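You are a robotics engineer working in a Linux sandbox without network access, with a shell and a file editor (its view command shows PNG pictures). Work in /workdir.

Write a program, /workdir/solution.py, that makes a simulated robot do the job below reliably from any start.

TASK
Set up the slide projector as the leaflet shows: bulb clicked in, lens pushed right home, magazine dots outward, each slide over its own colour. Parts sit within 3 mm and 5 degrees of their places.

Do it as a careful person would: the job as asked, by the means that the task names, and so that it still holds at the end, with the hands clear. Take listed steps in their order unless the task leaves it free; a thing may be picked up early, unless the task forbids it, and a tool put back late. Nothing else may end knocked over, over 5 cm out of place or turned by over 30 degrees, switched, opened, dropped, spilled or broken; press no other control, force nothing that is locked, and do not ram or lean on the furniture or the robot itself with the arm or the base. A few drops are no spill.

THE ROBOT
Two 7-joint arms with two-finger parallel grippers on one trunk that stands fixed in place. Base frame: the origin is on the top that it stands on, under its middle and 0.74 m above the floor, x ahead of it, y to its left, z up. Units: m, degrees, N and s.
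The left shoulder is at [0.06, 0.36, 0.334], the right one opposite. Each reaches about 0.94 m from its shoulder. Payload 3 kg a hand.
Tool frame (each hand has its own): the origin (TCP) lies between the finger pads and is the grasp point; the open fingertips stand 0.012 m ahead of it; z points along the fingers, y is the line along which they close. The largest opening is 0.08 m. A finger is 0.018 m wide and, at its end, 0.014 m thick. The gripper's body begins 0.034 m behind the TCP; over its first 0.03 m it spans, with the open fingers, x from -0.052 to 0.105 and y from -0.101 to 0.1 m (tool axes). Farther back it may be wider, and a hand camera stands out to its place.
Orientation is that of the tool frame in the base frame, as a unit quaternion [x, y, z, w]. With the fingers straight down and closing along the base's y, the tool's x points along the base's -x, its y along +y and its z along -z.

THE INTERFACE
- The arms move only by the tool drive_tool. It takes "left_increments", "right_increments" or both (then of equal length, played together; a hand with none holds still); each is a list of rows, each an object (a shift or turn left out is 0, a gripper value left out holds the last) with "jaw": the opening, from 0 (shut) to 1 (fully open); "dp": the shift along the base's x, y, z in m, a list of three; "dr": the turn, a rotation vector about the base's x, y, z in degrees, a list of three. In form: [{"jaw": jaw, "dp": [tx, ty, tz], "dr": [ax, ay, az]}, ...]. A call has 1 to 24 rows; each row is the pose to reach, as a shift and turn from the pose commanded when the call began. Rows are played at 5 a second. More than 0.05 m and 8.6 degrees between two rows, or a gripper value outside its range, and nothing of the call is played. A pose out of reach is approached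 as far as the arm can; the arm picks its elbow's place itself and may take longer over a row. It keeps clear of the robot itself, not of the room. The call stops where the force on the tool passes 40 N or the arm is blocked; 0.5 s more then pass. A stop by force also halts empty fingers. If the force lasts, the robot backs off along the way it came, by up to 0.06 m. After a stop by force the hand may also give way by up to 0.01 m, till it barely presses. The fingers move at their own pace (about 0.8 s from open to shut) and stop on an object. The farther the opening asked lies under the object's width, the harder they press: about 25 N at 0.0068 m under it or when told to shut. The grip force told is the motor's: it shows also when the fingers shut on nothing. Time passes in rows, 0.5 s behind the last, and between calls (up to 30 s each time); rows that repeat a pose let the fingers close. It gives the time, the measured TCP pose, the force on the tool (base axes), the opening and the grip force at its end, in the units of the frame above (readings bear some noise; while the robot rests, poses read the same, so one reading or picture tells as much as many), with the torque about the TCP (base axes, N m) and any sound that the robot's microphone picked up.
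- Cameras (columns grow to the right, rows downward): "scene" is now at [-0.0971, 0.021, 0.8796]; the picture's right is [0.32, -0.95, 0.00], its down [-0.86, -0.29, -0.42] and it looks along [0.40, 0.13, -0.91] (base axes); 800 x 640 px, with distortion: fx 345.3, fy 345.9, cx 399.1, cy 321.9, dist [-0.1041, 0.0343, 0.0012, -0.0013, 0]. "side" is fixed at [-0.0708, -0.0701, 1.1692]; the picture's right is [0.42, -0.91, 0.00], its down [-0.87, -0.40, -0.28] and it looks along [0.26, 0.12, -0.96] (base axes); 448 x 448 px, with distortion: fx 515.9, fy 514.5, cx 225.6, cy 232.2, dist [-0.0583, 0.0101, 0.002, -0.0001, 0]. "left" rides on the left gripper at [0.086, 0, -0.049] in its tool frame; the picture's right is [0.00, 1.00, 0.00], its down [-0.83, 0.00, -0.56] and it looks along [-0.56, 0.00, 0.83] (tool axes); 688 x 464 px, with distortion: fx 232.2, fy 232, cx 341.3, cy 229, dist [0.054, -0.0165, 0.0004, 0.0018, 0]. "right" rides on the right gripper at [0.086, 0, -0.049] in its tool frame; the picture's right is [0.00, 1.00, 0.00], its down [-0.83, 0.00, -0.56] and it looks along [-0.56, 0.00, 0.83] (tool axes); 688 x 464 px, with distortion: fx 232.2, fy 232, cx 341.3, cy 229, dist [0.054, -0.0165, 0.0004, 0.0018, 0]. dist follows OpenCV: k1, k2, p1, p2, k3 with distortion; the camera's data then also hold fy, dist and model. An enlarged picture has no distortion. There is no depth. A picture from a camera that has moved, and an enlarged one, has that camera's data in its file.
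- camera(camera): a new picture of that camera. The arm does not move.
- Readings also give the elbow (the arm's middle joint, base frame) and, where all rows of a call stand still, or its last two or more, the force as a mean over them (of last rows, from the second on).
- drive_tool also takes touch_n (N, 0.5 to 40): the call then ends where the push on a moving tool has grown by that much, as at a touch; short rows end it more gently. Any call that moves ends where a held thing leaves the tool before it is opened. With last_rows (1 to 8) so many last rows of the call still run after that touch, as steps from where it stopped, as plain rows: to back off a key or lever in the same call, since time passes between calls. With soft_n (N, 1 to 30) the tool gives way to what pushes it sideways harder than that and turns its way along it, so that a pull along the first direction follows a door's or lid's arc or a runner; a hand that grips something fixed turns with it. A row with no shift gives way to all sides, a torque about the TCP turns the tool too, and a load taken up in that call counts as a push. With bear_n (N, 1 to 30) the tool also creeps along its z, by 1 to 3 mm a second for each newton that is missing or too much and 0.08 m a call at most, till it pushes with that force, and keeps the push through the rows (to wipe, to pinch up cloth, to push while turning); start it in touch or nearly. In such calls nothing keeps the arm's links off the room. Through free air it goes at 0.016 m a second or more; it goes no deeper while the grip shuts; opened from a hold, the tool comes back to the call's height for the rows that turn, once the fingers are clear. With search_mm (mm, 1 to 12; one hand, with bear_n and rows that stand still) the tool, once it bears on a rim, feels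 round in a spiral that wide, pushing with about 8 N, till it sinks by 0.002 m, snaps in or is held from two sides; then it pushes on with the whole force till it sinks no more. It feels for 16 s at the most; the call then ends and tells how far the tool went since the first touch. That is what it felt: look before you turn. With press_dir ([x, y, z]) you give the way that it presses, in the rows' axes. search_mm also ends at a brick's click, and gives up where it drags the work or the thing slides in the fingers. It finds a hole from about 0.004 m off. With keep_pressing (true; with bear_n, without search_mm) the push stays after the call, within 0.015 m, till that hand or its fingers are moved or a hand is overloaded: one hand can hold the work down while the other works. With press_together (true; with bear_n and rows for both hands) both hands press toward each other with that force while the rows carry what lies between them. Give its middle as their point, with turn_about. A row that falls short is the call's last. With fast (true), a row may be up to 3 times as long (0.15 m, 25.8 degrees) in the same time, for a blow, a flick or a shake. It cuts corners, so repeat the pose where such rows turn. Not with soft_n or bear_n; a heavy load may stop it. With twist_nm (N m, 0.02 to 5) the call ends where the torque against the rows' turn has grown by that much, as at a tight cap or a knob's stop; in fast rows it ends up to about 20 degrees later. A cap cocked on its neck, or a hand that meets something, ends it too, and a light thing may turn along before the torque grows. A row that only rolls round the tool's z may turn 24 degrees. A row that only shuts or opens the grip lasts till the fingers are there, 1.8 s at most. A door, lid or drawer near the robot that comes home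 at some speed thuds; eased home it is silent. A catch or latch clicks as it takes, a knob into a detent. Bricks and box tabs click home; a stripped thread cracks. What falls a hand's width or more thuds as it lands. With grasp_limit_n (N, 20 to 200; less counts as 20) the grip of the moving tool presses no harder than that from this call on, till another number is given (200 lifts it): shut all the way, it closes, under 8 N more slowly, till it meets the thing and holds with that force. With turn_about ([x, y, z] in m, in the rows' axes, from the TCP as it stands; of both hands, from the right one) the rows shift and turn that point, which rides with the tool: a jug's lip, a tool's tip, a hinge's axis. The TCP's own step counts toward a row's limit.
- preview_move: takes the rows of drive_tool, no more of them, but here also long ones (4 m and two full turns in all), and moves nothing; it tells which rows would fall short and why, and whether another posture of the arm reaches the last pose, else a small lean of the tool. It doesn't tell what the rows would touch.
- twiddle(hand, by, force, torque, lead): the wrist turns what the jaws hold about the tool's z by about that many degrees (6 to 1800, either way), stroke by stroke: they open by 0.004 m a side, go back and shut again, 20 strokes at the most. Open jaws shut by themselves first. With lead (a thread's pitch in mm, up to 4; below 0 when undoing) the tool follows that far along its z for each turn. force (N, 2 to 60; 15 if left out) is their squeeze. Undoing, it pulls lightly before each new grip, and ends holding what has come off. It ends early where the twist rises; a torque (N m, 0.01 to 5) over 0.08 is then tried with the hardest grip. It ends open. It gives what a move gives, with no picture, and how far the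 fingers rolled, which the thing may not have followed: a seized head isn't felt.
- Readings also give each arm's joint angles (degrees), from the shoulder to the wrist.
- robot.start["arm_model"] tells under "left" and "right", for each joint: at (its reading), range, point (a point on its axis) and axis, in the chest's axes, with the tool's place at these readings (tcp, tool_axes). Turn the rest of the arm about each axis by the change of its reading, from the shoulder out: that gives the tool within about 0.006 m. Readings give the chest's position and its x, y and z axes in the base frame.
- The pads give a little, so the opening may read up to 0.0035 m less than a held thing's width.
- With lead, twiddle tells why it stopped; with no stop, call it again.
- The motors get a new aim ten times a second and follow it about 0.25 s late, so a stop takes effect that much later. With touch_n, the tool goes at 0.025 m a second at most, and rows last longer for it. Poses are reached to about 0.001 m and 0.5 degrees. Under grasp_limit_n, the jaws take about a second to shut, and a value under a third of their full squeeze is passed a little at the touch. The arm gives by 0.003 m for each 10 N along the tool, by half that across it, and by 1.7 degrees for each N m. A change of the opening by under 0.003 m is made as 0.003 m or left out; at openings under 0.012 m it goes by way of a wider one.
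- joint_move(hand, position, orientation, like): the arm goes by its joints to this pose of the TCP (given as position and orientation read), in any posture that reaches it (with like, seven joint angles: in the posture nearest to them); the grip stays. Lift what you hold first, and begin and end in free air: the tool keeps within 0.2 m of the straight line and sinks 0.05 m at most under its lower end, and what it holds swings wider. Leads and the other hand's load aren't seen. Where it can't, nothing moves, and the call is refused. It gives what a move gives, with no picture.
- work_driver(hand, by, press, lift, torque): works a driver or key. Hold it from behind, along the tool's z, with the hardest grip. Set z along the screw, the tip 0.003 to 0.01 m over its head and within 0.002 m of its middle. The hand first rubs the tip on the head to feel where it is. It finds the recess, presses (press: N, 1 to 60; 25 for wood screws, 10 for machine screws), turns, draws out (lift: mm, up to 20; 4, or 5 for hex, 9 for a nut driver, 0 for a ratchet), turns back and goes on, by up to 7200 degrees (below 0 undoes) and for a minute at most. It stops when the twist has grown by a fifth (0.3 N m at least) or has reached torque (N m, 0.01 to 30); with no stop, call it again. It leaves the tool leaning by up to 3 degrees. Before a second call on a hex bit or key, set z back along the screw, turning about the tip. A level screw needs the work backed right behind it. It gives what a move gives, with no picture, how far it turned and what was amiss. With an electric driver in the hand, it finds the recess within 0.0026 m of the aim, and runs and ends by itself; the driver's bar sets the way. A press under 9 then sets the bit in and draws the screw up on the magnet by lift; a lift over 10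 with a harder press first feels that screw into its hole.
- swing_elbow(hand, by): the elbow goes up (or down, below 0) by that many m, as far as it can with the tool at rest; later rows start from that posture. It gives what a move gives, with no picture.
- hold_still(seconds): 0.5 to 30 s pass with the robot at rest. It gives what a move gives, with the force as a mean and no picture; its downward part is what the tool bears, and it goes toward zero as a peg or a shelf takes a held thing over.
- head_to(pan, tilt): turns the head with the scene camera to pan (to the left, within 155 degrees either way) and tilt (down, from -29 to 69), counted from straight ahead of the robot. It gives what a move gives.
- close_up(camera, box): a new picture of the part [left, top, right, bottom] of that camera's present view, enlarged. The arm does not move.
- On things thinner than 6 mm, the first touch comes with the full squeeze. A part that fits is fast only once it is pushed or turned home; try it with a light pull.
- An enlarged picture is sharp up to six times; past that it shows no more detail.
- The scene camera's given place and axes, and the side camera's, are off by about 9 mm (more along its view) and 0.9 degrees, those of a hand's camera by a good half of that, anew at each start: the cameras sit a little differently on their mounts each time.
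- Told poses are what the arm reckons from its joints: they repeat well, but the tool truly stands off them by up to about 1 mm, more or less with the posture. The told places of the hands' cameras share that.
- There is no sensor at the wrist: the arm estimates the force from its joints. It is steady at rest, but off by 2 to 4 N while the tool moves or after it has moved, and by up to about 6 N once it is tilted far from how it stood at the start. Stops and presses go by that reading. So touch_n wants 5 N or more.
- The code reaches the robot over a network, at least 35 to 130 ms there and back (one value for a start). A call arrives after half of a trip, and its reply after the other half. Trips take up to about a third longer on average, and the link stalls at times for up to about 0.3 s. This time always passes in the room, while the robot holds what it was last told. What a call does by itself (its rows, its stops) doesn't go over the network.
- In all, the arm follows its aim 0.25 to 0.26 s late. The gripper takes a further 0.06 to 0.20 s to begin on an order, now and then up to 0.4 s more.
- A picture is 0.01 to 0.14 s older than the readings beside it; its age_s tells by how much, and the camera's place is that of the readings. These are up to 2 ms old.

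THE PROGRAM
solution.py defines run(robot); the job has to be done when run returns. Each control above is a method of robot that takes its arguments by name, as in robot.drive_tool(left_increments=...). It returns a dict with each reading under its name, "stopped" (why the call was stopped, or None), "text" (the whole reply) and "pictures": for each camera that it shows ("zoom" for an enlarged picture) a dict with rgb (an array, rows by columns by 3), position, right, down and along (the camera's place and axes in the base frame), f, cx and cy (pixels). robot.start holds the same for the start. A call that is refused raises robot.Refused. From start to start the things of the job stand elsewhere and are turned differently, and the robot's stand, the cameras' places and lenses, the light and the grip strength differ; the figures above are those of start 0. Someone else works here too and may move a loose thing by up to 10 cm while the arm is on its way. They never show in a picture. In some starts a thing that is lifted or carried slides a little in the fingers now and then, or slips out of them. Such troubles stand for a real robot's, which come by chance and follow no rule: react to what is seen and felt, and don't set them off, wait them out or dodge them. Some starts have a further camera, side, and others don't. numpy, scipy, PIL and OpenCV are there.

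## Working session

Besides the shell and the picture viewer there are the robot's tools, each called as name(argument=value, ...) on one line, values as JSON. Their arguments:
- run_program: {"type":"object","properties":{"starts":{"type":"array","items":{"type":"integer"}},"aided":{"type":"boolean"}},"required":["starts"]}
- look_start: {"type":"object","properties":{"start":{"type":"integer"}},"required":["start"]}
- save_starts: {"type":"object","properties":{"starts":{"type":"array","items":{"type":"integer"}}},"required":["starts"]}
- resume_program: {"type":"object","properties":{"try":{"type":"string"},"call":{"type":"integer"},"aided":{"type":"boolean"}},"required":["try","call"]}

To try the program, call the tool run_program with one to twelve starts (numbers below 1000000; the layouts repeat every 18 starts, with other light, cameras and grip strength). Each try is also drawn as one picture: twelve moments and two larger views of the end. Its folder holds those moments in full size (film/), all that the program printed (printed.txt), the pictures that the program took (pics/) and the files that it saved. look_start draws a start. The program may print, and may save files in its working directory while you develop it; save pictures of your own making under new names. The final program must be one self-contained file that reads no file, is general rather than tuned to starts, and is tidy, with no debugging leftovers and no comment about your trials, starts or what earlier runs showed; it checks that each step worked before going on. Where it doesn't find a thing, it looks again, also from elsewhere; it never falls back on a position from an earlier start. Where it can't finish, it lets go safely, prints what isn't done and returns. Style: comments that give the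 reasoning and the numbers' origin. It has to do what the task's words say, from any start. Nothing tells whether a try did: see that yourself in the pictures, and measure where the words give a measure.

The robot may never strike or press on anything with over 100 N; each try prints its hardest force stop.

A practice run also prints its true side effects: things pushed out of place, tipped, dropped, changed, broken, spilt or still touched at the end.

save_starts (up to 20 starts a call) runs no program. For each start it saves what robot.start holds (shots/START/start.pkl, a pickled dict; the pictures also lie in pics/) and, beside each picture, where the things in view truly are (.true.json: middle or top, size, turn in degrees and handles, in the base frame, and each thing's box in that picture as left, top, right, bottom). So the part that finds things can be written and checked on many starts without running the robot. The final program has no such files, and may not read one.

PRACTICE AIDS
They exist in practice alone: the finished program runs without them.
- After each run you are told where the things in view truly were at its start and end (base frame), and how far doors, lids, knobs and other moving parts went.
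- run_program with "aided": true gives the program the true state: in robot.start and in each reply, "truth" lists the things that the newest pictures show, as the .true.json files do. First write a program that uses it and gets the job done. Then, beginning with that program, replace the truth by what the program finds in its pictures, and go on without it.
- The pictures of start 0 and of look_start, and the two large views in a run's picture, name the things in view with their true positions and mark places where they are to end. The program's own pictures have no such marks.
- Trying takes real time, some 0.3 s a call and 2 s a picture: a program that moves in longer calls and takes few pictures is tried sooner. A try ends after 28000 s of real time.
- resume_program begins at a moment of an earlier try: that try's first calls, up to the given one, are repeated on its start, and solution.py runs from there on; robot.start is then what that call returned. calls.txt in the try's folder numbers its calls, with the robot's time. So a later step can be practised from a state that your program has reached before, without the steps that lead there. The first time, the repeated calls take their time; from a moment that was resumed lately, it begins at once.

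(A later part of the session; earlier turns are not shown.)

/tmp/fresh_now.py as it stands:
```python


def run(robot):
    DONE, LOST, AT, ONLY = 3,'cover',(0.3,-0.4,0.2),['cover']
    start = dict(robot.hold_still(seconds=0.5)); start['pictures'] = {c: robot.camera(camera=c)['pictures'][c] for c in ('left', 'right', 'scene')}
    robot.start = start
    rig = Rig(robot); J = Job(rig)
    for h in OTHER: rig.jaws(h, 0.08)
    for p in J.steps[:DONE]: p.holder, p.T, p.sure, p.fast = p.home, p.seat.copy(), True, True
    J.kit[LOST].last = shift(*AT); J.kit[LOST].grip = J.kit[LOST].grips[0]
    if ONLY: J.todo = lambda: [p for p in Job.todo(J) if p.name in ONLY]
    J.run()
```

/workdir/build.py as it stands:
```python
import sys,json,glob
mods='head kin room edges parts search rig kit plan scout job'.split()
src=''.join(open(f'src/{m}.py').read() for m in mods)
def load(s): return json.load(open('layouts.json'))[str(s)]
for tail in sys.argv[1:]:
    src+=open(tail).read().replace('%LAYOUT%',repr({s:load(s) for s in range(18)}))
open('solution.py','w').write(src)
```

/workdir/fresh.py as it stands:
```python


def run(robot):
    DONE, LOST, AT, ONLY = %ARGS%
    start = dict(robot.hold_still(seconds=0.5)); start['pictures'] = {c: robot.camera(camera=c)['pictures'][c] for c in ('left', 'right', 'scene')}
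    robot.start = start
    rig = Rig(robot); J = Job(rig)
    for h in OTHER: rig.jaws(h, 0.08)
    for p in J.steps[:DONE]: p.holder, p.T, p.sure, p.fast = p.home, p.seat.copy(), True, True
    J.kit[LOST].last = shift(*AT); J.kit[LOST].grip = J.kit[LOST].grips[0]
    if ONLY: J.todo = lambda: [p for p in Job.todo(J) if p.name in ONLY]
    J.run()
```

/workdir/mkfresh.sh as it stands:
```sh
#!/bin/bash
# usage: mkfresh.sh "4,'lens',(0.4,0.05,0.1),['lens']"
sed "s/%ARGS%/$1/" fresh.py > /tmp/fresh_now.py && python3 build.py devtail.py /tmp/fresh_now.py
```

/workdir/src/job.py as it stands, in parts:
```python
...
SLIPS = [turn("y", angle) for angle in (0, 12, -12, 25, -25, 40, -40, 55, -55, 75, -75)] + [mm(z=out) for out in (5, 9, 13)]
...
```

run_program(starts=[810,811,812,813,814,815,816,817,818], aided=true)

```text
start 810: the program ran to its end; ended at 612 s after 354 calls; force stops 0; side effects: none; picture: runs/081_start810/film.png
truly, at the start (base frame, m): slide projector middle [0.215, 0.152, 0.059], turned -6.0 degrees; condenser lens middle [0.21, 0.4, 0.03], turned -82.0 degrees; heat filter middle [0.216, 0.356, 0.03], turned -82.0 degrees; lamp house cover middle [0.343, 0.424, 0.048], turned -12.0 degrees; projection lens middle [0.347, -0.053, 0.028], turned -145.0 degrees; slide magazine middle [0.382, -0.212, 0.014], turned 105.0 degrees; red slide middle [0.189, -0.155, 0.029], turned -62.0 degrees; white slide middle [0.138, -0.06, 0.029], turned -62.0 degrees; blue slide middle [0.206, -0.187, 0.029], turned -62.0 degrees; yellow slide middle [0.155, -0.092, 0.029], turned -62.0 degrees; green slide middle [0.172, -0.124, 0.029], turned -62.0 degrees; projector bulb middle [0.315, 0.535, 0.014], turned 85.0 degrees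; lamp block middle [0.21, 0.495, 0.01], turned -90.0 degrees; glass rack middle [0.213, 0.378, 0.01], turned -82.0 degrees
truly, at the end (base frame, m): slide projector middle [0.215, 0.152, 0.059], turned -6.0 degrees; condenser lens middle [0.21, 0.4, 0.03], turned -82.0 degrees; heat filter middle [0.216, 0.356, 0.03], turned -82.0 degrees; lamp house cover middle [0.166, 0.2, 0.098], turned 174.0 degrees; projection lens middle [0.294, 0.186, 0.083], turned -6.0 degrees; slide magazine middle [0.209, 0.098, 0.064], turned -6.0 degrees; red slide middle [0.189, -0.156, 0.029], turned -62.0 degrees; white slide middle [0.138, -0.061, 0.029], turned -62.0 degrees; blue slide middle [0.206, -0.188, 0.029], turned -62.0 degrees; yellow slide middle [0.155, -0.093, 0.029], turned -62.0 degrees; green slide middle [0.17, -0.126, 0.029], turned -62.0 degrees; projector bulb middle [0.315, 0.535, 0.014], turned 85.0 degrees; lamp block middle [0.21, 0.495, 0.01], turned -90.0 degrees
Setback: dropped on purpose.
Setback: dropped on purpose.
Setback: dropped on purpose.
Setback: dropped on purpose.
The projector is set up.

start 811: the program ran to its end; ended at 560 s after 347 calls; force stops 0; side effects: projector cradle was pushed out of place; picture: runs/081_start811/film.png
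truly, at the start (base frame, m): slide projector middle [0.288, 0.007, 0.059], turned -74.0 degrees; condenser lens middle [0.256, 0.244, 0.03], turned -93.0 degrees; heat filter middle [0.254, 0.2, 0.03], turned -93.0 degrees; lamp house cover middle [0.367, 0.328, 0.048], turned -89.0 degrees; projection lens middle [0.356, -0.192, 0.023], turned 94.0 degrees; slide magazine middle [0.385, -0.448, 0.014], turned 116.0 degrees; red slide middle [0.262, -0.344, 0.029], turned -71.0 degrees; white slide middle [0.226, -0.242, 0.029], turned -71.0 degrees; blue slide middle [0.274, -0.378, 0.029], turned -71.0 degrees; yellow slide middle [0.238, -0.276, 0.029], turned -71.0 degrees; green slide middle [0.25, -0.31, 0.029], turned -71.0 degrees; projector bulb middle [0.176, 0.28, 0.014], turned 34.0 degrees; leaflet middle [0.588, -0.028, 0.133], turned -88.0 degrees; lens cradle middle [0.425, -0.225, 0.008], turned -90.0 degrees
truly, at the end (base frame, m): slide projector middle [0.288, 0.007, 0.059], turned -74.0 degrees; condenser lens middle [0.256, 0.244, 0.03], turned -93.0 degrees; heat filter middle [0.254, 0.2, 0.03], turned -93.0 degrees; lamp house cover middle [0.313, 0.071, 0.098], turned -74.0 degrees; projection lens middle [0.351, -0.058, 0.083], turned -73.0 degrees; slide magazine middle [0.235, -0.008, 0.064], turned -74.0 degrees; red slide middle [0.262, -0.344, 0.029], turned -71.0 degrees; white slide middle [0.226, -0.242, 0.029], turned -71.0 degrees; blue slide middle [0.274, -0.378, 0.029], turned -71.0 degrees; yellow slide middle [0.238, -0.276, 0.029], turned -71.0 degrees; green slide middle [0.25, -0.31, 0.029], turned -71.0 degrees; projector bulb middle [0.176, 0.28, 0.014], turned 34.0 degrees
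Setback: dropped on purpose.
Setback: dropped on purpose.
Setback: dropped on purpose.
Setback: dropped on purpose.
Setback: dropped on purpose.
The projector is set up.

start 812: the program ran to its end; ended at 313 s after 201 calls; force stops 0; side effects: none; picture: runs/081_start812/film.png
truly, at the start (base frame, m): slide projector middle [0.271, 0.219, 0.059], turned -100.0 degrees; condenser lens middle [0.188, 0.45, 0.03], turned -85.0 degrees; heat filter middle [0.193, 0.406, 0.03], turned -85.0 degrees; lamp house cover middle [0.405, 0.547, 0.048], turned 1.0 degrees; projection lens middle [0.458, 0.084, 0.023], turned 111.0 degrees; slide magazine middle [0.506, -0.188, 0.014], turned 43.0 degrees; red slide middle [0.167, -0.084, 0.029], turned -103.0 degrees; white slide middle [0.192, 0.021, 0.029], turned -103.0 degrees; blue slide middle [0.159, -0.119, 0.029], turned -103.0 degrees; yellow slide middle [0.184, -0.014, 0.029], turned -103.0 degrees; green slide middle [0.175, -0.049, 0.029], turned -103.0 degrees; projector bulb middle [0.107, 0.464, 0.014], turned -14.0 degrees; lens cradle middle [0.425, -0.025, 0.008], turned -90.0 degrees; leaflet middle [0.648, 0.183, 0.133], turned -90.0 degrees; lamp block middle [0.26, 0.545, 0.01], turned -90.0 degrees; glass rack middle [0.191, 0.428, 0.01], turned -85.0 degrees
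truly, at the end (base frame, m): slide projector middle [0.271, 0.219, 0.059], turned -100.0 degrees; condenser lens middle [0.188, 0.45, 0.03], turned -85.0 degrees; heat filter middle [0.193, 0.406, 0.03], turned -85.0 degrees; lamp house cover middle [0.321, 0.265, 0.098], turned -100.0 degrees; projection lens middle [0.299, 0.138, 0.083], turned -100.0 degrees; slide magazine middle [0.217, 0.229, 0.064], turned -100.0 degrees; red slide middle [0.167, -0.084, 0.029], turned -103.0 degrees; white slide middle [0.192, 0.021, 0.029], turned -103.0 degrees; blue slide middle [0.159, -0.119, 0.029], turned -103.0 degrees; yellow slide middle [0.184, -0.014, 0.029], turned -103.0 degrees; green slide middle [0.175, -0.049, 0.029], turned -103.0 degrees; projector bulb middle [0.107, 0.464, 0.014], turned -14.0 degrees; lamp block middle [0.26, 0.545, 0.01], turned -90.0 degrees; glass rack middle [0.191, 0.428, 0.01], turned -85.0 degrees
Setback: dropped on purpose.
Setback: the right hand didn't get there: stopped in row 7 (right hand): the held thing left the tool; the commanded pose is now the measured one.
The projector is set up.

start 813: the program ran to its end; ended at 391 s after 250 calls; force stops 0; side effects: none; picture: runs/081_start813/film.png
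truly, at the start (base frame, m): slide projector middle [0.331, 0.11, 0.059], turned -107.0 degrees; condenser lens middle [0.188, 0.349, 0.03], turned -57.0 degrees; heat filter middle [0.211, 0.312, 0.03], turned -57.0 degrees; lamp house cover middle [0.44, 0.365, 0.048], turned 116.0 degrees; projection lens middle [0.363, -0.119, 0.028], turned 176.0 degrees; slide magazine middle [0.466, -0.329, 0.014], turned 71.0 degrees; red slide middle [0.209, -0.178, 0.029], turned -120.0 degrees; white slide middle [0.263, -0.084, 0.029], turned -120.0 degrees; blue slide middle [0.191, -0.209, 0.029], turned -120.0 degrees; yellow slide middle [0.245, -0.115, 0.029], turned -120.0 degrees; green slide middle [0.227, -0.147, 0.029], turned -120.0 degrees; projector bulb middle [0.336, 0.467, 0.014], turned -13.0 degrees; leaflet middle [0.641, 0.078, 0.133], turned -94.0 degrees
truly, at the end (base frame, m): slide projector middle [0.331, 0.11, 0.059], turned -107.0 degrees; condenser lens middle [0.188, 0.349, 0.03], turned -57.0 degrees; heat filter middle [0.211, 0.312, 0.03], turned -57.0 degrees; lamp house cover middle [0.387, 0.151, 0.098], turned 73.0 degrees; projection lens middle [0.35, 0.026, 0.083], turned -107.0 degrees; slide magazine middle [0.279, 0.127, 0.064], turned -107.0 degrees; red slide middle [0.209, -0.178, 0.029], turned -120.0 degrees; white slide middle [0.263, -0.085, 0.029], turned -120.0 degrees; blue slide middle [0.191, -0.209, 0.029], turned -120.0 degrees; yellow slide middle [0.245, -0.116, 0.029], turned -120.0 degrees; green slide middle [0.227, -0.147, 0.029], turned -120.0 degrees; projector bulb middle [0.336, 0.467, 0.014], turned -13.0 degrees; lamp block middle [0.271, 0.46, 0.01], turned -121.0 degrees
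Setback: dropped on purpose.
Setback: dropped on purpose.
Setback: dropped on purpose.
The projector is set up.

start 814: the program ran to its end; ended at 956 s after 492 calls; force stops 0; side effects: none; picture: runs/081_start814/film.png
truly, at the start (base frame, m): slide projector middle [0.2, 0.019, 0.059], turned 10.0 degrees; condenser lens middle [0.218, 0.247, 0.03], turned -104.0 degrees; heat filter middle [0.207, 0.204, 0.03], turned -104.0 degrees; lamp house cover middle [0.321, 0.271, 0.048], turned -89.0 degrees; projection lens middle [0.333, -0.193, 0.03], turned -79.0 degrees; slide magazine middle [0.459, -0.253, 0.014], turned -12.0 degrees; red slide middle [0.241, -0.255, 0.029], turned -73.0 degrees; white slide middle [0.209, -0.152, 0.029], turned -73.0 degrees; blue slide middle [0.251, -0.289, 0.029], turned -73.0 degrees; yellow slide middle [0.22, -0.186, 0.029], turned -73.0 degrees; green slide middle [0.23, -0.22, 0.029], turned -73.0 degrees; projector bulb middle [0.332, 0.445, 0.014], turned 127.0 degrees; leaflet middle [0.519, 0.062, 0.133], turned -90.0 degrees; lens cradle middle [0.334, -0.197, 0.008], turned -79.0 degrees; slide rack middle [0.23, -0.22, 0.009], turned -73.0 degrees
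truly, at the end (base frame, m): slide projector middle [0.2, 0.019, 0.059], turned 10.0 degrees; condenser lens middle [0.218, 0.247, 0.03], turned -104.0 degrees; heat filter middle [0.207, 0.204, 0.03], turned -104.0 degrees; lamp house cover middle [0.139, 0.05, 0.098], turned -170.0 degrees; projection lens middle [0.267, 0.073, 0.083], turned 10.0 degrees; slide magazine middle [0.209, -0.035, 0.064], turned 10.0 degrees; red slide middle [0.241, -0.255, 0.029], turned -73.0 degrees; white slide middle [0.209, -0.152, 0.029], turned -73.0 degrees; blue slide middle [0.251, -0.289, 0.029], turned -73.0 degrees; yellow slide middle [0.22, -0.186, 0.029], turned -73.0 degrees; green slide middle [0.23, -0.22, 0.029], turned -73.0 degrees; projector bulb middle [0.332, 0.445, 0.014], turned 127.0 degrees
Setback: dropped on purpose.
Setback: dropped on purpose.
Setback: dropped on purpose.
Setback: dropped on purpose.
Setback: the lens isn't where it was.
Setback: the lens isn't where it was.
Setback: the lens isn't where it was.
Setback: the lens isn't where it was.
Setback: the lens isn't to be seen.
Setback: dropped on purpose.
Setback: dropped on purpose.
The projector is set up.

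start 815: the program ran to its end; ended at 1014 s after 539 calls; force stops 1, the hardest at 40 N; side effects: projector lens was dropped, not set down; projector cover was dropped, not set down; picture: runs/081_start815/film.png
truly, at the start (base frame, m): slide projector middle [0.253, -0.03, 0.059], turned 4.0 degrees; condenser lens middle [0.205, 0.253, 0.03], turned -115.0 degrees; heat filter middle [0.186, 0.213, 0.03], turned -115.0 degrees; lamp house cover middle [0.393, 0.203, 0.048], turned -77.0 degrees; projection lens middle [0.518, -0.281, 0.023], turned 64.0 degrees; slide magazine middle [0.409, -0.422, 0.014], turned -63.0 degrees; red slide middle [0.268, -0.293, 0.029], turned -93.0 degrees; white slide middle [0.272, -0.186, 0.029], turned -93.0 degrees; blue slide middle [0.266, -0.329, 0.029], turned -93.0 degrees; yellow slide middle [0.271, -0.222, 0.029], turned -93.0 degrees; green slide middle [0.269, -0.257, 0.029], turned -93.0 degrees; projector bulb middle [0.39, 0.379, 0.014], turned 172.0 degrees; leaflet middle [0.627, 0.027, 0.133], turned -95.0 degrees; lens cradle middle [0.425, -0.225, 0.008], turned -90.0 degrees; slide rack middle [0.269, -0.257, 0.009], turned -93.0 degrees
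truly, at the end (base frame, m): slide projector middle [0.253, -0.03, 0.059], turned 4.0 degrees; condenser lens middle [0.191, 0.278, 0.03], turned -110.0 degrees; heat filter middle [0.176, 0.235, 0.03], turned -110.0 degrees; lamp house cover middle [0.196, 0.008, 0.098], turned -176.0 degrees; projection lens middle [0.325, 0.018, 0.083], turned 4.0 degrees; slide magazine middle [0.257, -0.084, 0.064], turned 4.0 degrees; red slide middle [0.268, -0.293, 0.029], turned -93.0 degrees; white slide middle [0.272, -0.186, 0.029], turned -93.0 degrees; blue slide middle [0.266, -0.329, 0.029], turned -93.0 degrees; yellow slide middle [0.271, -0.222, 0.029], turned -93.0 degrees; green slide middle [0.269, -0.257, 0.029], turned -93.0 degrees; projector bulb middle [0.39, 0.379, 0.014], turned 172.0 degrees
Setback: dropped on purpose.
Setback: dropped on purpose.
Setback: the left arm didn't get there: row 9 (row 9: the arm would meet the robot's body; short by 0.012 m and 2.0 degrees).
Setback: the left arm didn't get there: row 12 (row 12: the arm would meet the robot's body; short by 0.007 m and 1.0 degrees).
Setback: the right arm finds no way.
Setback: the left arm finds no way.
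Setback: the right arm finds no way.
Setback: the left arm finds no way.
Setback: the right arm finds no way.
Setback: the left arm finds no way.
Setback: the right arm finds no way.
Setback: dropped on purpose.
Setback: dropped on purpose.
Setback: dropped on purpose.
Setback: dropped on purpose.
The projector is set up.

start 816: the program ran to its end; ended at 988 s after 471 calls; force stops 0; side effects: projector lens on the floor; picture: runs/081_start816/film.png
truly, at the start (base frame, m): slide projector middle [0.309, -0.217, 0.059], turned -93.0 degrees; condenser lens middle [0.18, 0.016, 0.03], turned -108.0 degrees; heat filter middle [0.167, -0.026, 0.03], turned -108.0 degrees; lamp house cover middle [0.373, 0.08, 0.048], turned 81.0 degrees; projection lens middle [0.5, -0.444, 0.023], turned 91.0 degrees; slide magazine middle [0.448, -0.571, 0.014], turned 59.0 degrees; red slide middle [0.271, -0.519, 0.029], turned -85.0 degrees; white slide middle [0.261, -0.412, 0.029], turned -85.0 degrees; blue slide middle [0.275, -0.555, 0.029], turned -85.0 degrees; yellow slide middle [0.265, -0.448, 0.029], turned -85.0 degrees; green slide middle [0.268, -0.483, 0.029], turned -85.0 degrees; projector bulb middle [0.111, 0.185, 0.014], turned -165.0 degrees; leaflet middle [0.611, -0.172, 0.133], turned -88.0 degrees; slide rack middle [0.268, -0.483, 0.009], turned -85.0 degrees; lens cradle middle [0.425, -0.425, 0.008], turned -90.0 degrees
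truly, at the end (base frame, m): slide projector middle [0.309, -0.217, 0.059], turned -93.0 degrees; condenser lens middle [0.18, 0.016, 0.03], turned -108.0 degrees; heat filter middle [0.167, -0.026, 0.03], turned -108.0 degrees; lamp house cover middle [0.354, -0.165, 0.098], turned 87.0 degrees; projection lens middle [0.613, -1.039, -0.717], turned 42.0 degrees; slide magazine middle [0.496, -0.516, 0.014], turned 71.0 degrees; red slide middle [0.271, -0.519, 0.029], turned -85.0 degrees; white slide middle [0.261, -0.412, 0.029], turned -85.0 degrees; blue slide middle [0.275, -0.555, 0.029], turned -85.0 degrees; yellow slide middle [0.265, -0.448, 0.029], turned -85.0 degrees; green slide middle [0.268, -0.483, 0.029], turned -85.0 degrees; projector bulb middle [0.111, 0.185, 0.014], turned -165.0 degrees; slide rack middle [0.268, -0.483, 0.009], turned -85.0 degrees; lens cradle middle [0.425, -0.425, 0.008], turned -90.0 degrees
Setback: dropped on purpose.
Setback: the lens isn't where it was.
Setback: the lens isn't where it was.
Setback: the lens isn't to be seen.
Setback: the lens isn't to be seen.
Setback: the lens isn't where it was.
Setback: the lens isn't where it was.
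Setback: the lens isn't where it was.
Setback: the lens isn't to be seen.
Setback: dropped on purpose.
Setback: the lens isn't to be seen.
Setback: the lens isn't where it was.
Not done: lens, magazine.

start 817: the program ran to its end; ended at 1245 s after 539 calls; force stops 0; side effects: none; picture: runs/081_start817/film.png
truly, at the start (base frame, m): slide projector middle [0.233, 0.094, 0.059], turned -25.0 degrees; condenser lens middle [0.298, 0.364, 0.03], turned -112.0 degrees; heat filter middle [0.281, 0.323, 0.03], turned -112.0 degrees; lamp house cover middle [0.445, 0.424, 0.048], turned -27.0 degrees; projection lens middle [0.328, -0.139, 0.03], turned -113.0 degrees; slide magazine middle [0.326, -0.308, 0.014], turned -147.0 degrees; red slide middle [0.177, -0.232, 0.029], turned -77.0 degrees; white slide middle [0.152, -0.126, 0.029], turned -77.0 degrees; blue slide middle [0.185, -0.267, 0.029], turned -77.0 degrees; yellow slide middle [0.161, -0.161, 0.029], turned -77.0 degrees; green slide middle [0.169, -0.197, 0.029], turned -77.0 degrees; projector bulb middle [0.035, 0.508, 0.014], turned -17.0 degrees; leaflet middle [0.531, 0.091, 0.133], turned -96.0 degrees; glass rack middle [0.29, 0.344, 0.01], turned -112.0 degrees
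truly, at the end (base frame, m): slide projector middle [0.233, 0.094, 0.059], turned -25.0 degrees; condenser lens middle [0.298, 0.364, 0.03], turned -112.0 degrees; heat filter middle [0.281, 0.323, 0.03], turned -112.0 degrees; lamp house cover middle [0.201, 0.155, 0.098], turned -24.0 degrees; projection lens middle [0.421, -0.026, 0.042], turned -165.0 degrees; slide magazine middle [0.326, -0.308, 0.014], turned -147.0 degrees; red slide middle [0.177, -0.232, 0.029], turned -77.0 degrees; white slide middle [0.152, -0.126, 0.029], turned -77.0 degrees; blue slide middle [0.185, -0.267, 0.029], turned -77.0 degrees; yellow slide middle [0.161, -0.161, 0.029], turned -77.0 degrees; green slide middle [0.169, -0.197, 0.029], turned -77.0 degrees; projector bulb middle [0.035, 0.508, 0.014], turned -17.0 degrees
Setback: dropped on purpose.
Setback: dropped on purpose.
Setback: dropped on purpose.
Setback: the lens isn't where it was.
Setback: the lens isn't where it was.
Setback: the lens isn't where it was.
Setback: the lens isn't where it was.
Setback: the lens isn't where it was.
Setback: the lens isn't to be seen.
Setback: the lens isn't to be seen.
Setback: the lens isn't where it was.
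Setback: the lens isn't where it was.
Not done: lens, magazine.

start 818: the program ran to its end; ended at 520 s after 284 calls; force stops 0; side effects: none; picture: runs/081_start818/film.png
truly, at the start (base frame, m): slide projector middle [0.287, 0.183, 0.059], turned -8.0 degrees; condenser lens middle [0.257, 0.405, 0.03], turned -57.0 degrees; heat filter middle [0.281, 0.368, 0.03], turned -57.0 degrees; lamp house cover middle [0.412, 0.446, 0.048], turned -62.0 degrees; projection lens middle [0.463, -0.007, 0.03], turned -93.0 degrees; slide magazine middle [0.388, -0.141, 0.014], turned 21.0 degrees; red slide middle [0.25, -0.096, 0.029], turned -62.0 degrees; white slide middle [0.199, 0.0, 0.029], turned -62.0 degrees; blue slide middle [0.267, -0.128, 0.029], turned -62.0 degrees; yellow slide middle [0.216, -0.032, 0.029], turned -62.0 degrees; green slide middle [0.233, -0.064, 0.029], turned -62.0 degrees; projector bulb middle [0.136, 0.537, 0.014], turned 153.0 degrees; leaflet middle [0.631, 0.257, 0.133], turned -92.0 degrees; lens cradle middle [0.463, -0.011, 0.008], turned -93.0 degrees; lamp block middle [0.26, 0.545, 0.01], turned -90.0 degrees; glass rack middle [0.269, 0.387, 0.01], turned -57.0 degrees
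truly, at the end (base frame, m): slide projector middle [0.287, 0.183, 0.059], turned -8.0 degrees; condenser lens middle [0.257, 0.405, 0.03], turned -57.0 degrees; heat filter middle [0.281, 0.368, 0.03], turned -57.0 degrees; lamp house cover middle [0.238, 0.232, 0.098], turned -8.0 degrees; projection lens middle [0.367, 0.214, 0.083], turned -8.0 degrees; slide magazine middle [0.28, 0.129, 0.064], turned 172.0 degrees; red slide middle [0.25, -0.096, 0.029], turned -62.0 degrees; white slide middle [0.199, 0.0, 0.029], turned -62.0 degrees; blue slide middle [0.267, -0.128, 0.029], turned -62.0 degrees; yellow slide middle [0.216, -0.032, 0.029], turned -62.0 degrees; green slide middle [0.233, -0.064, 0.029], turned -62.0 degrees; projector bulb middle [0.136, 0.537, 0.014], turned 153.0 degrees; lamp block middle [0.26, 0.545, 0.01], turned -90.0 degrees; glass rack middle [0.269, 0.387, 0.01], turned -57.0 degrees
Setback: dropped on purpose.
Setback: dropped on purpose.
Setback: the magazine isn't where it was.
Setback: the magazine isn't where it was.
The projector is set up.
```

```bash
cd /workdir
grep -n -E "DROP|tilts|Setback|TRULY|push_home|== install" runs/081_start811/log.txt | cut -c1-170; grep -n -A12 "put_in lens" runs/081_start811/log.txt | tail -16 | cut -c1-200
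```

```text
7:   tilts [('lamp house cover', 0, [367, 328, 48]), ('projection lens', 0, [356, -192, 23]), ('slide magazine', 0, [385, -448, 14])]
8:== install cover t 13 real 62
22:   push_home -> True off [-0.1  0.3 -1.2] force [-0.1, -0.3, -1.9]
25:== install lens t 79 real 112
33:  DROP lens [ 363. -150.  141.]
35:Setback: dropped on purpose.
43:   tilts [('lamp house cover', 0, [313, 71, 98]), ('projection lens', 25, [306, -168, 22]), ('slide magazine', 0, [385, -448, 14])]
46:== install lens t 146 real 196
52:  DROP lens [ 349. -150.  161.]
53:Setback: dropped on purpose.
61:   tilts [('lamp house cover', 0, [313, 71, 98]), ('projection lens', 42, [343, -219, 22]), ('slide magazine', 0, [385, -448, 14])]
64:== install lens t 195 real 254
70:  DROP lens [ 348. -184.  113.]
71:Setback: dropped on purpose.
78:   tilts [('lamp house cover', 0, [313, 71, 98]), ('projection lens', 16, [326, -195, 22]), ('slide magazine', 0, [385, -448, 14])]
81:== install lens t 247 real 337
92:   push_home -> True off [ 0.4  0.2 -0.1] force [1.2, -2.1, -1.5]
95:== install magazine t 299 real 379
117:  DROP magazine [ 440. -378.   88.]
118:Setback: dropped on purpose.
125:   tilts [('lamp house cover', 0, [313, 71, 98]), ('projection lens', 31, [349, -54, 83]), ('slide magazine', 0, [444, -417, 14])]
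132:== install magazine t 364 real 462
148:  DROP magazine [ 349. -114.  207.]
149:      ! TRULY MOVED lens [ 2. -4.  0.] between 389.4 391.0 drive_tool
150:      ! TRULY MOVED lens cradle [ 37. -39.   0.] between 389.4 391.0 drive_tool
152:Setback: dropped on purpose.
158:   tilts [('lamp house cover', 0, [313, 71, 98]), ('projection lens', 30, [351, -58, 83]), ('slide magazine', 174, [434, -197, 20])]
165:== install magazine t 419 real 537
216:   push_home -> True off [-0.   0.   0.4] force [0.2, -0.6, 2.2]
223:   tilts [('lamp house cover', 0, [313, 71, 98]), ('projection lens', 30, [351, -58, 83]), ('slide magazine', 0, [235, -8, 64])]
80-    f027_lens refine found 0.72 share 1.00 moved [-1.1 -0.1  0.2] [-2.6  2.9 -2.2] vs truth [-0.5  0.9  1.4]
81-== install lens t 247 real 337
--
86:  put_in lens visit 3.6 [ 35.  37.  16.  97.  16.  77. -35.] t 274 real 354
87-    f030_lens check_hold found 0.73 share 0.93 moved [-0.1 -0.1  0.1] [ 0.1 -0.  -0. ] vs truth [0.5 0.7 0.2]
88-    f031_projector check_home found 0.61 share 0.35 moved [0.4 1.3 0.4] [ 0.   0.  -0.1] vs truth [0.3 0.4 0.6]
89-    f032_lens check_hold found 0.74 share 0.96 moved [-0.  -0.1 -0. ] [ 0.1 -0.1 -0. ] vs truth [ 0.2 -0.   0.6]
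90-    f033_projector check_home found 0.49 share 0.44 moved [ 0.1 -0.1 -0.3] [-0. -0. -0.] vs truth [0.4 0.2 0.3]
91-      > drive_tool 294.9 stopped in row 8 (left hand): TOUCH
92-   push_home -> True off [ 0.4  0.2 -0.1] force [1.2, -2.1, -1.5]
93-    f034_projector check_home found 0.56 share 0.34 moved [ 0.3  0.4 -0.4] [ 0.   0.  -0.1] vs truth [ 0.7  0.6 -0.1]
94-    f035_lens put_in found 0.60 share 0.63 moved [ 0.9 -1.2 -0.3] [1.2 0.3 0.4] vs truth [1.1 0.5 0.6]
95-== install magazine t 299 real 379
96-    f036_magazine refine found 0.79 share 1.00 moved [-1.   1.9 -0.3] [0.1 0.1 0.3] vs truth [-0.1  0.3 -0.3]
97-    f037_magazine climb0 w0.421 found 0.42 share 1.00 moved [-0.1 -0.4  0.2] [ 0.1  0.  -0. ] vs truth [-19.8  39.4  -0.1]
98-    f038_magazine climb0 w0.549 found 0.55 share 1.00 moved [-0.1 -0.2  0.1] [0.  0.  0.1] vs truth [-10.   19.8  -0.2]
```

```bash
cd /workdir && for s in 814 816 817; do echo == $s; grep -n -E "DROP|tilts|^Setback" runs/081_start$s/log.txt | cut -c1-150 | sed "s/('lamp house cover'[^)]*),\? \?//; s/('slide magazine'[^)]*)//" | awk '!s[substr($0,index($0,":"))]++'; done
```

```text
== 814
7:   tilts [('projection lens', 0, [333, -193, 30]), ]
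41:  DROP cover [140.  55. 276.]
43:Setback: dropped on purpose.
77:  DROP lens [358. -28. 126.]
85:   tilts [('projection lens', 24, [380, 200, 22]), ]
95:  DROP lens [365. 137. 118.]
103:   tilts [('projection lens', 99, [353, 91, 23]), ]
113:  DROP lens [346.  94. 108.]
125:   tilts [('projection lens', 90, [405, 101, 38]), ]
132:Setback: the lens isn't where it was.
220:Setback: the lens isn't to be seen.
271:  DROP magazine [ 455. -189.  252.]
281:   tilts [('projection lens', 113, [267, 73, 83]), ]
304:  DROP magazine [ 432. -263.   99.]
== 816
7:   tilts [('projection lens', 0, [500, -444, 23]), ]
33:  DROP lens [ 466. -608.  316.]
37:Setback: dropped on purpose.
47:   tilts [('projection lens', 67, [613, -1039, -717]), ]
53:Setback: the lens isn't where it was.
123:Setback: the lens isn't to be seen.
306:  DROP magazine [ 506. -551.  155.]
== 817
11:   tilts [('projection lens', 0, [328, -139, 30]), ]
36:  DROP lens [375. -24. 160.]
37:Setback: dropped on purpose.
45:   tilts [('projection lens', 90, [387, -25, 36]), ]
57:  DROP lens [391. -35. 194.]
66:   tilts [('projection lens', 90, [385, -26, 36]), ]
77:  DROP lens [389. -36. 192.]
115:   tilts [('projection lens', 126, [421, -26, 42]), ]
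118:Setback: the lens isn't where it was.
230:Setback: the lens isn't to be seen.
```

```bash
cd /workdir && ls && wc -l src/*.py && ls runs | tail -30
```

```text
a.py
az.json
ba.py
build.py
cache
cand_v7.py
cand_v8.py
chk.py
chk2.py
cl.py
dev.py
devtail.py
dropper.py
dump.py
dv.py
e1.py
e2.py
e3.py
e4.py
e5.py
e6.py
e7.py
e8.py
e9.py
e90.py
ed.py
ends.pkl
ends1.txt
ends2.txt
ends3.txt
ex.py
feet_med.pkl
footdata.pkl
fresh.py
good_v4.py
good_v6.py
good_v7.py
layouts.json
lg.sh
m.jpg
m_fing.py
m_parts.py
m_proj.pkl
m_proj.py
m_proj2.pkl
m_proj2.py
measure.py
mkdrop.sh
mkfresh.sh
mkres.py
mont.py
mounts.pkl
o1.txt
o2.txt
old_job.txt
pics
probe.py
probe2.py
probe3.py
rect.py
runs
s1
s2
scene_true.pkl
shots
show.py
solution.py
src
src_v1
src_v2
src_v3
src_v4
src_v5
src_v5pre
src_v6
src_v6pre
src_v7
src_v8
st5.py
start0
stats.py
summ.py
sv.py
t10.py
t100.py
t101.py
t102.py
t103.py
t11.py
t12.py
t13.py
t14.py
t15.py
t16.py
t17.py
t18.py
t19.py
t2.py
t20.py
t21.py
t22.py
t23.py
t24.py
t25.py
t26.py
t27.py
t28.py
t29.py
t3.py
t30.py
t31.py
t32.py
t33.py
t34.py
t35.py
t36.py
t37.py
t38.py
t39.py
t4.py
t40.py
t41.py
t42.py
t43.py
t44.py
t45.py
t46.py
t47.py
t48.py
t49.py
t5.py
t50.py
t51.py
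t52.py
t52.txt
t53.py
t54.py
t55.py
t56.py
t57.py
t6.py
t60.py
t61.py
t62.py
t63.py
t64.py
t65.py
t66.py
t67.py
t68.py
t69.py
t7.py
t70.py
t71.py
t72.py
t73.py
t74.py
t75.py
t76.py
t77.py
t8.py
t80.py
t81.py
t9.py
t90.py
t91.py
t92.py
t93.py
t94.py
t95.py
t96.py
t97.py
t98.py
t99.py
t_kin.py
t_plan.py
topview.py
v
woods.pkl
x1.py
x10.py
x2.py
x3.py
x4.py
x5.py
x6.py
x7.py
x8.py
x9.py
   283 src/edges.py
    23 src/head.py
   494 src/job.py
   152 src/kin.py
   214 src/kit.py
   222 src/parts.py
   332 src/plan.py
   178 src/rig.py
   273 src/room.py
   451 src/scout.py
   173 src/search.py
  2795 total
076_start626
077_start720
077_start721
077_start722
077_start723
077_start724
077_start725
077_start726
077_start727
077_start728
078_start729
078_start730
078_start731
078_start732
078_start733
078_start734
078_start735
078_start736
078_start737
079_start731
080_start729
081_start810
081_start811
081_start812
081_start813
081_start814
081_start815
081_start816
081_start817
081_start818
```

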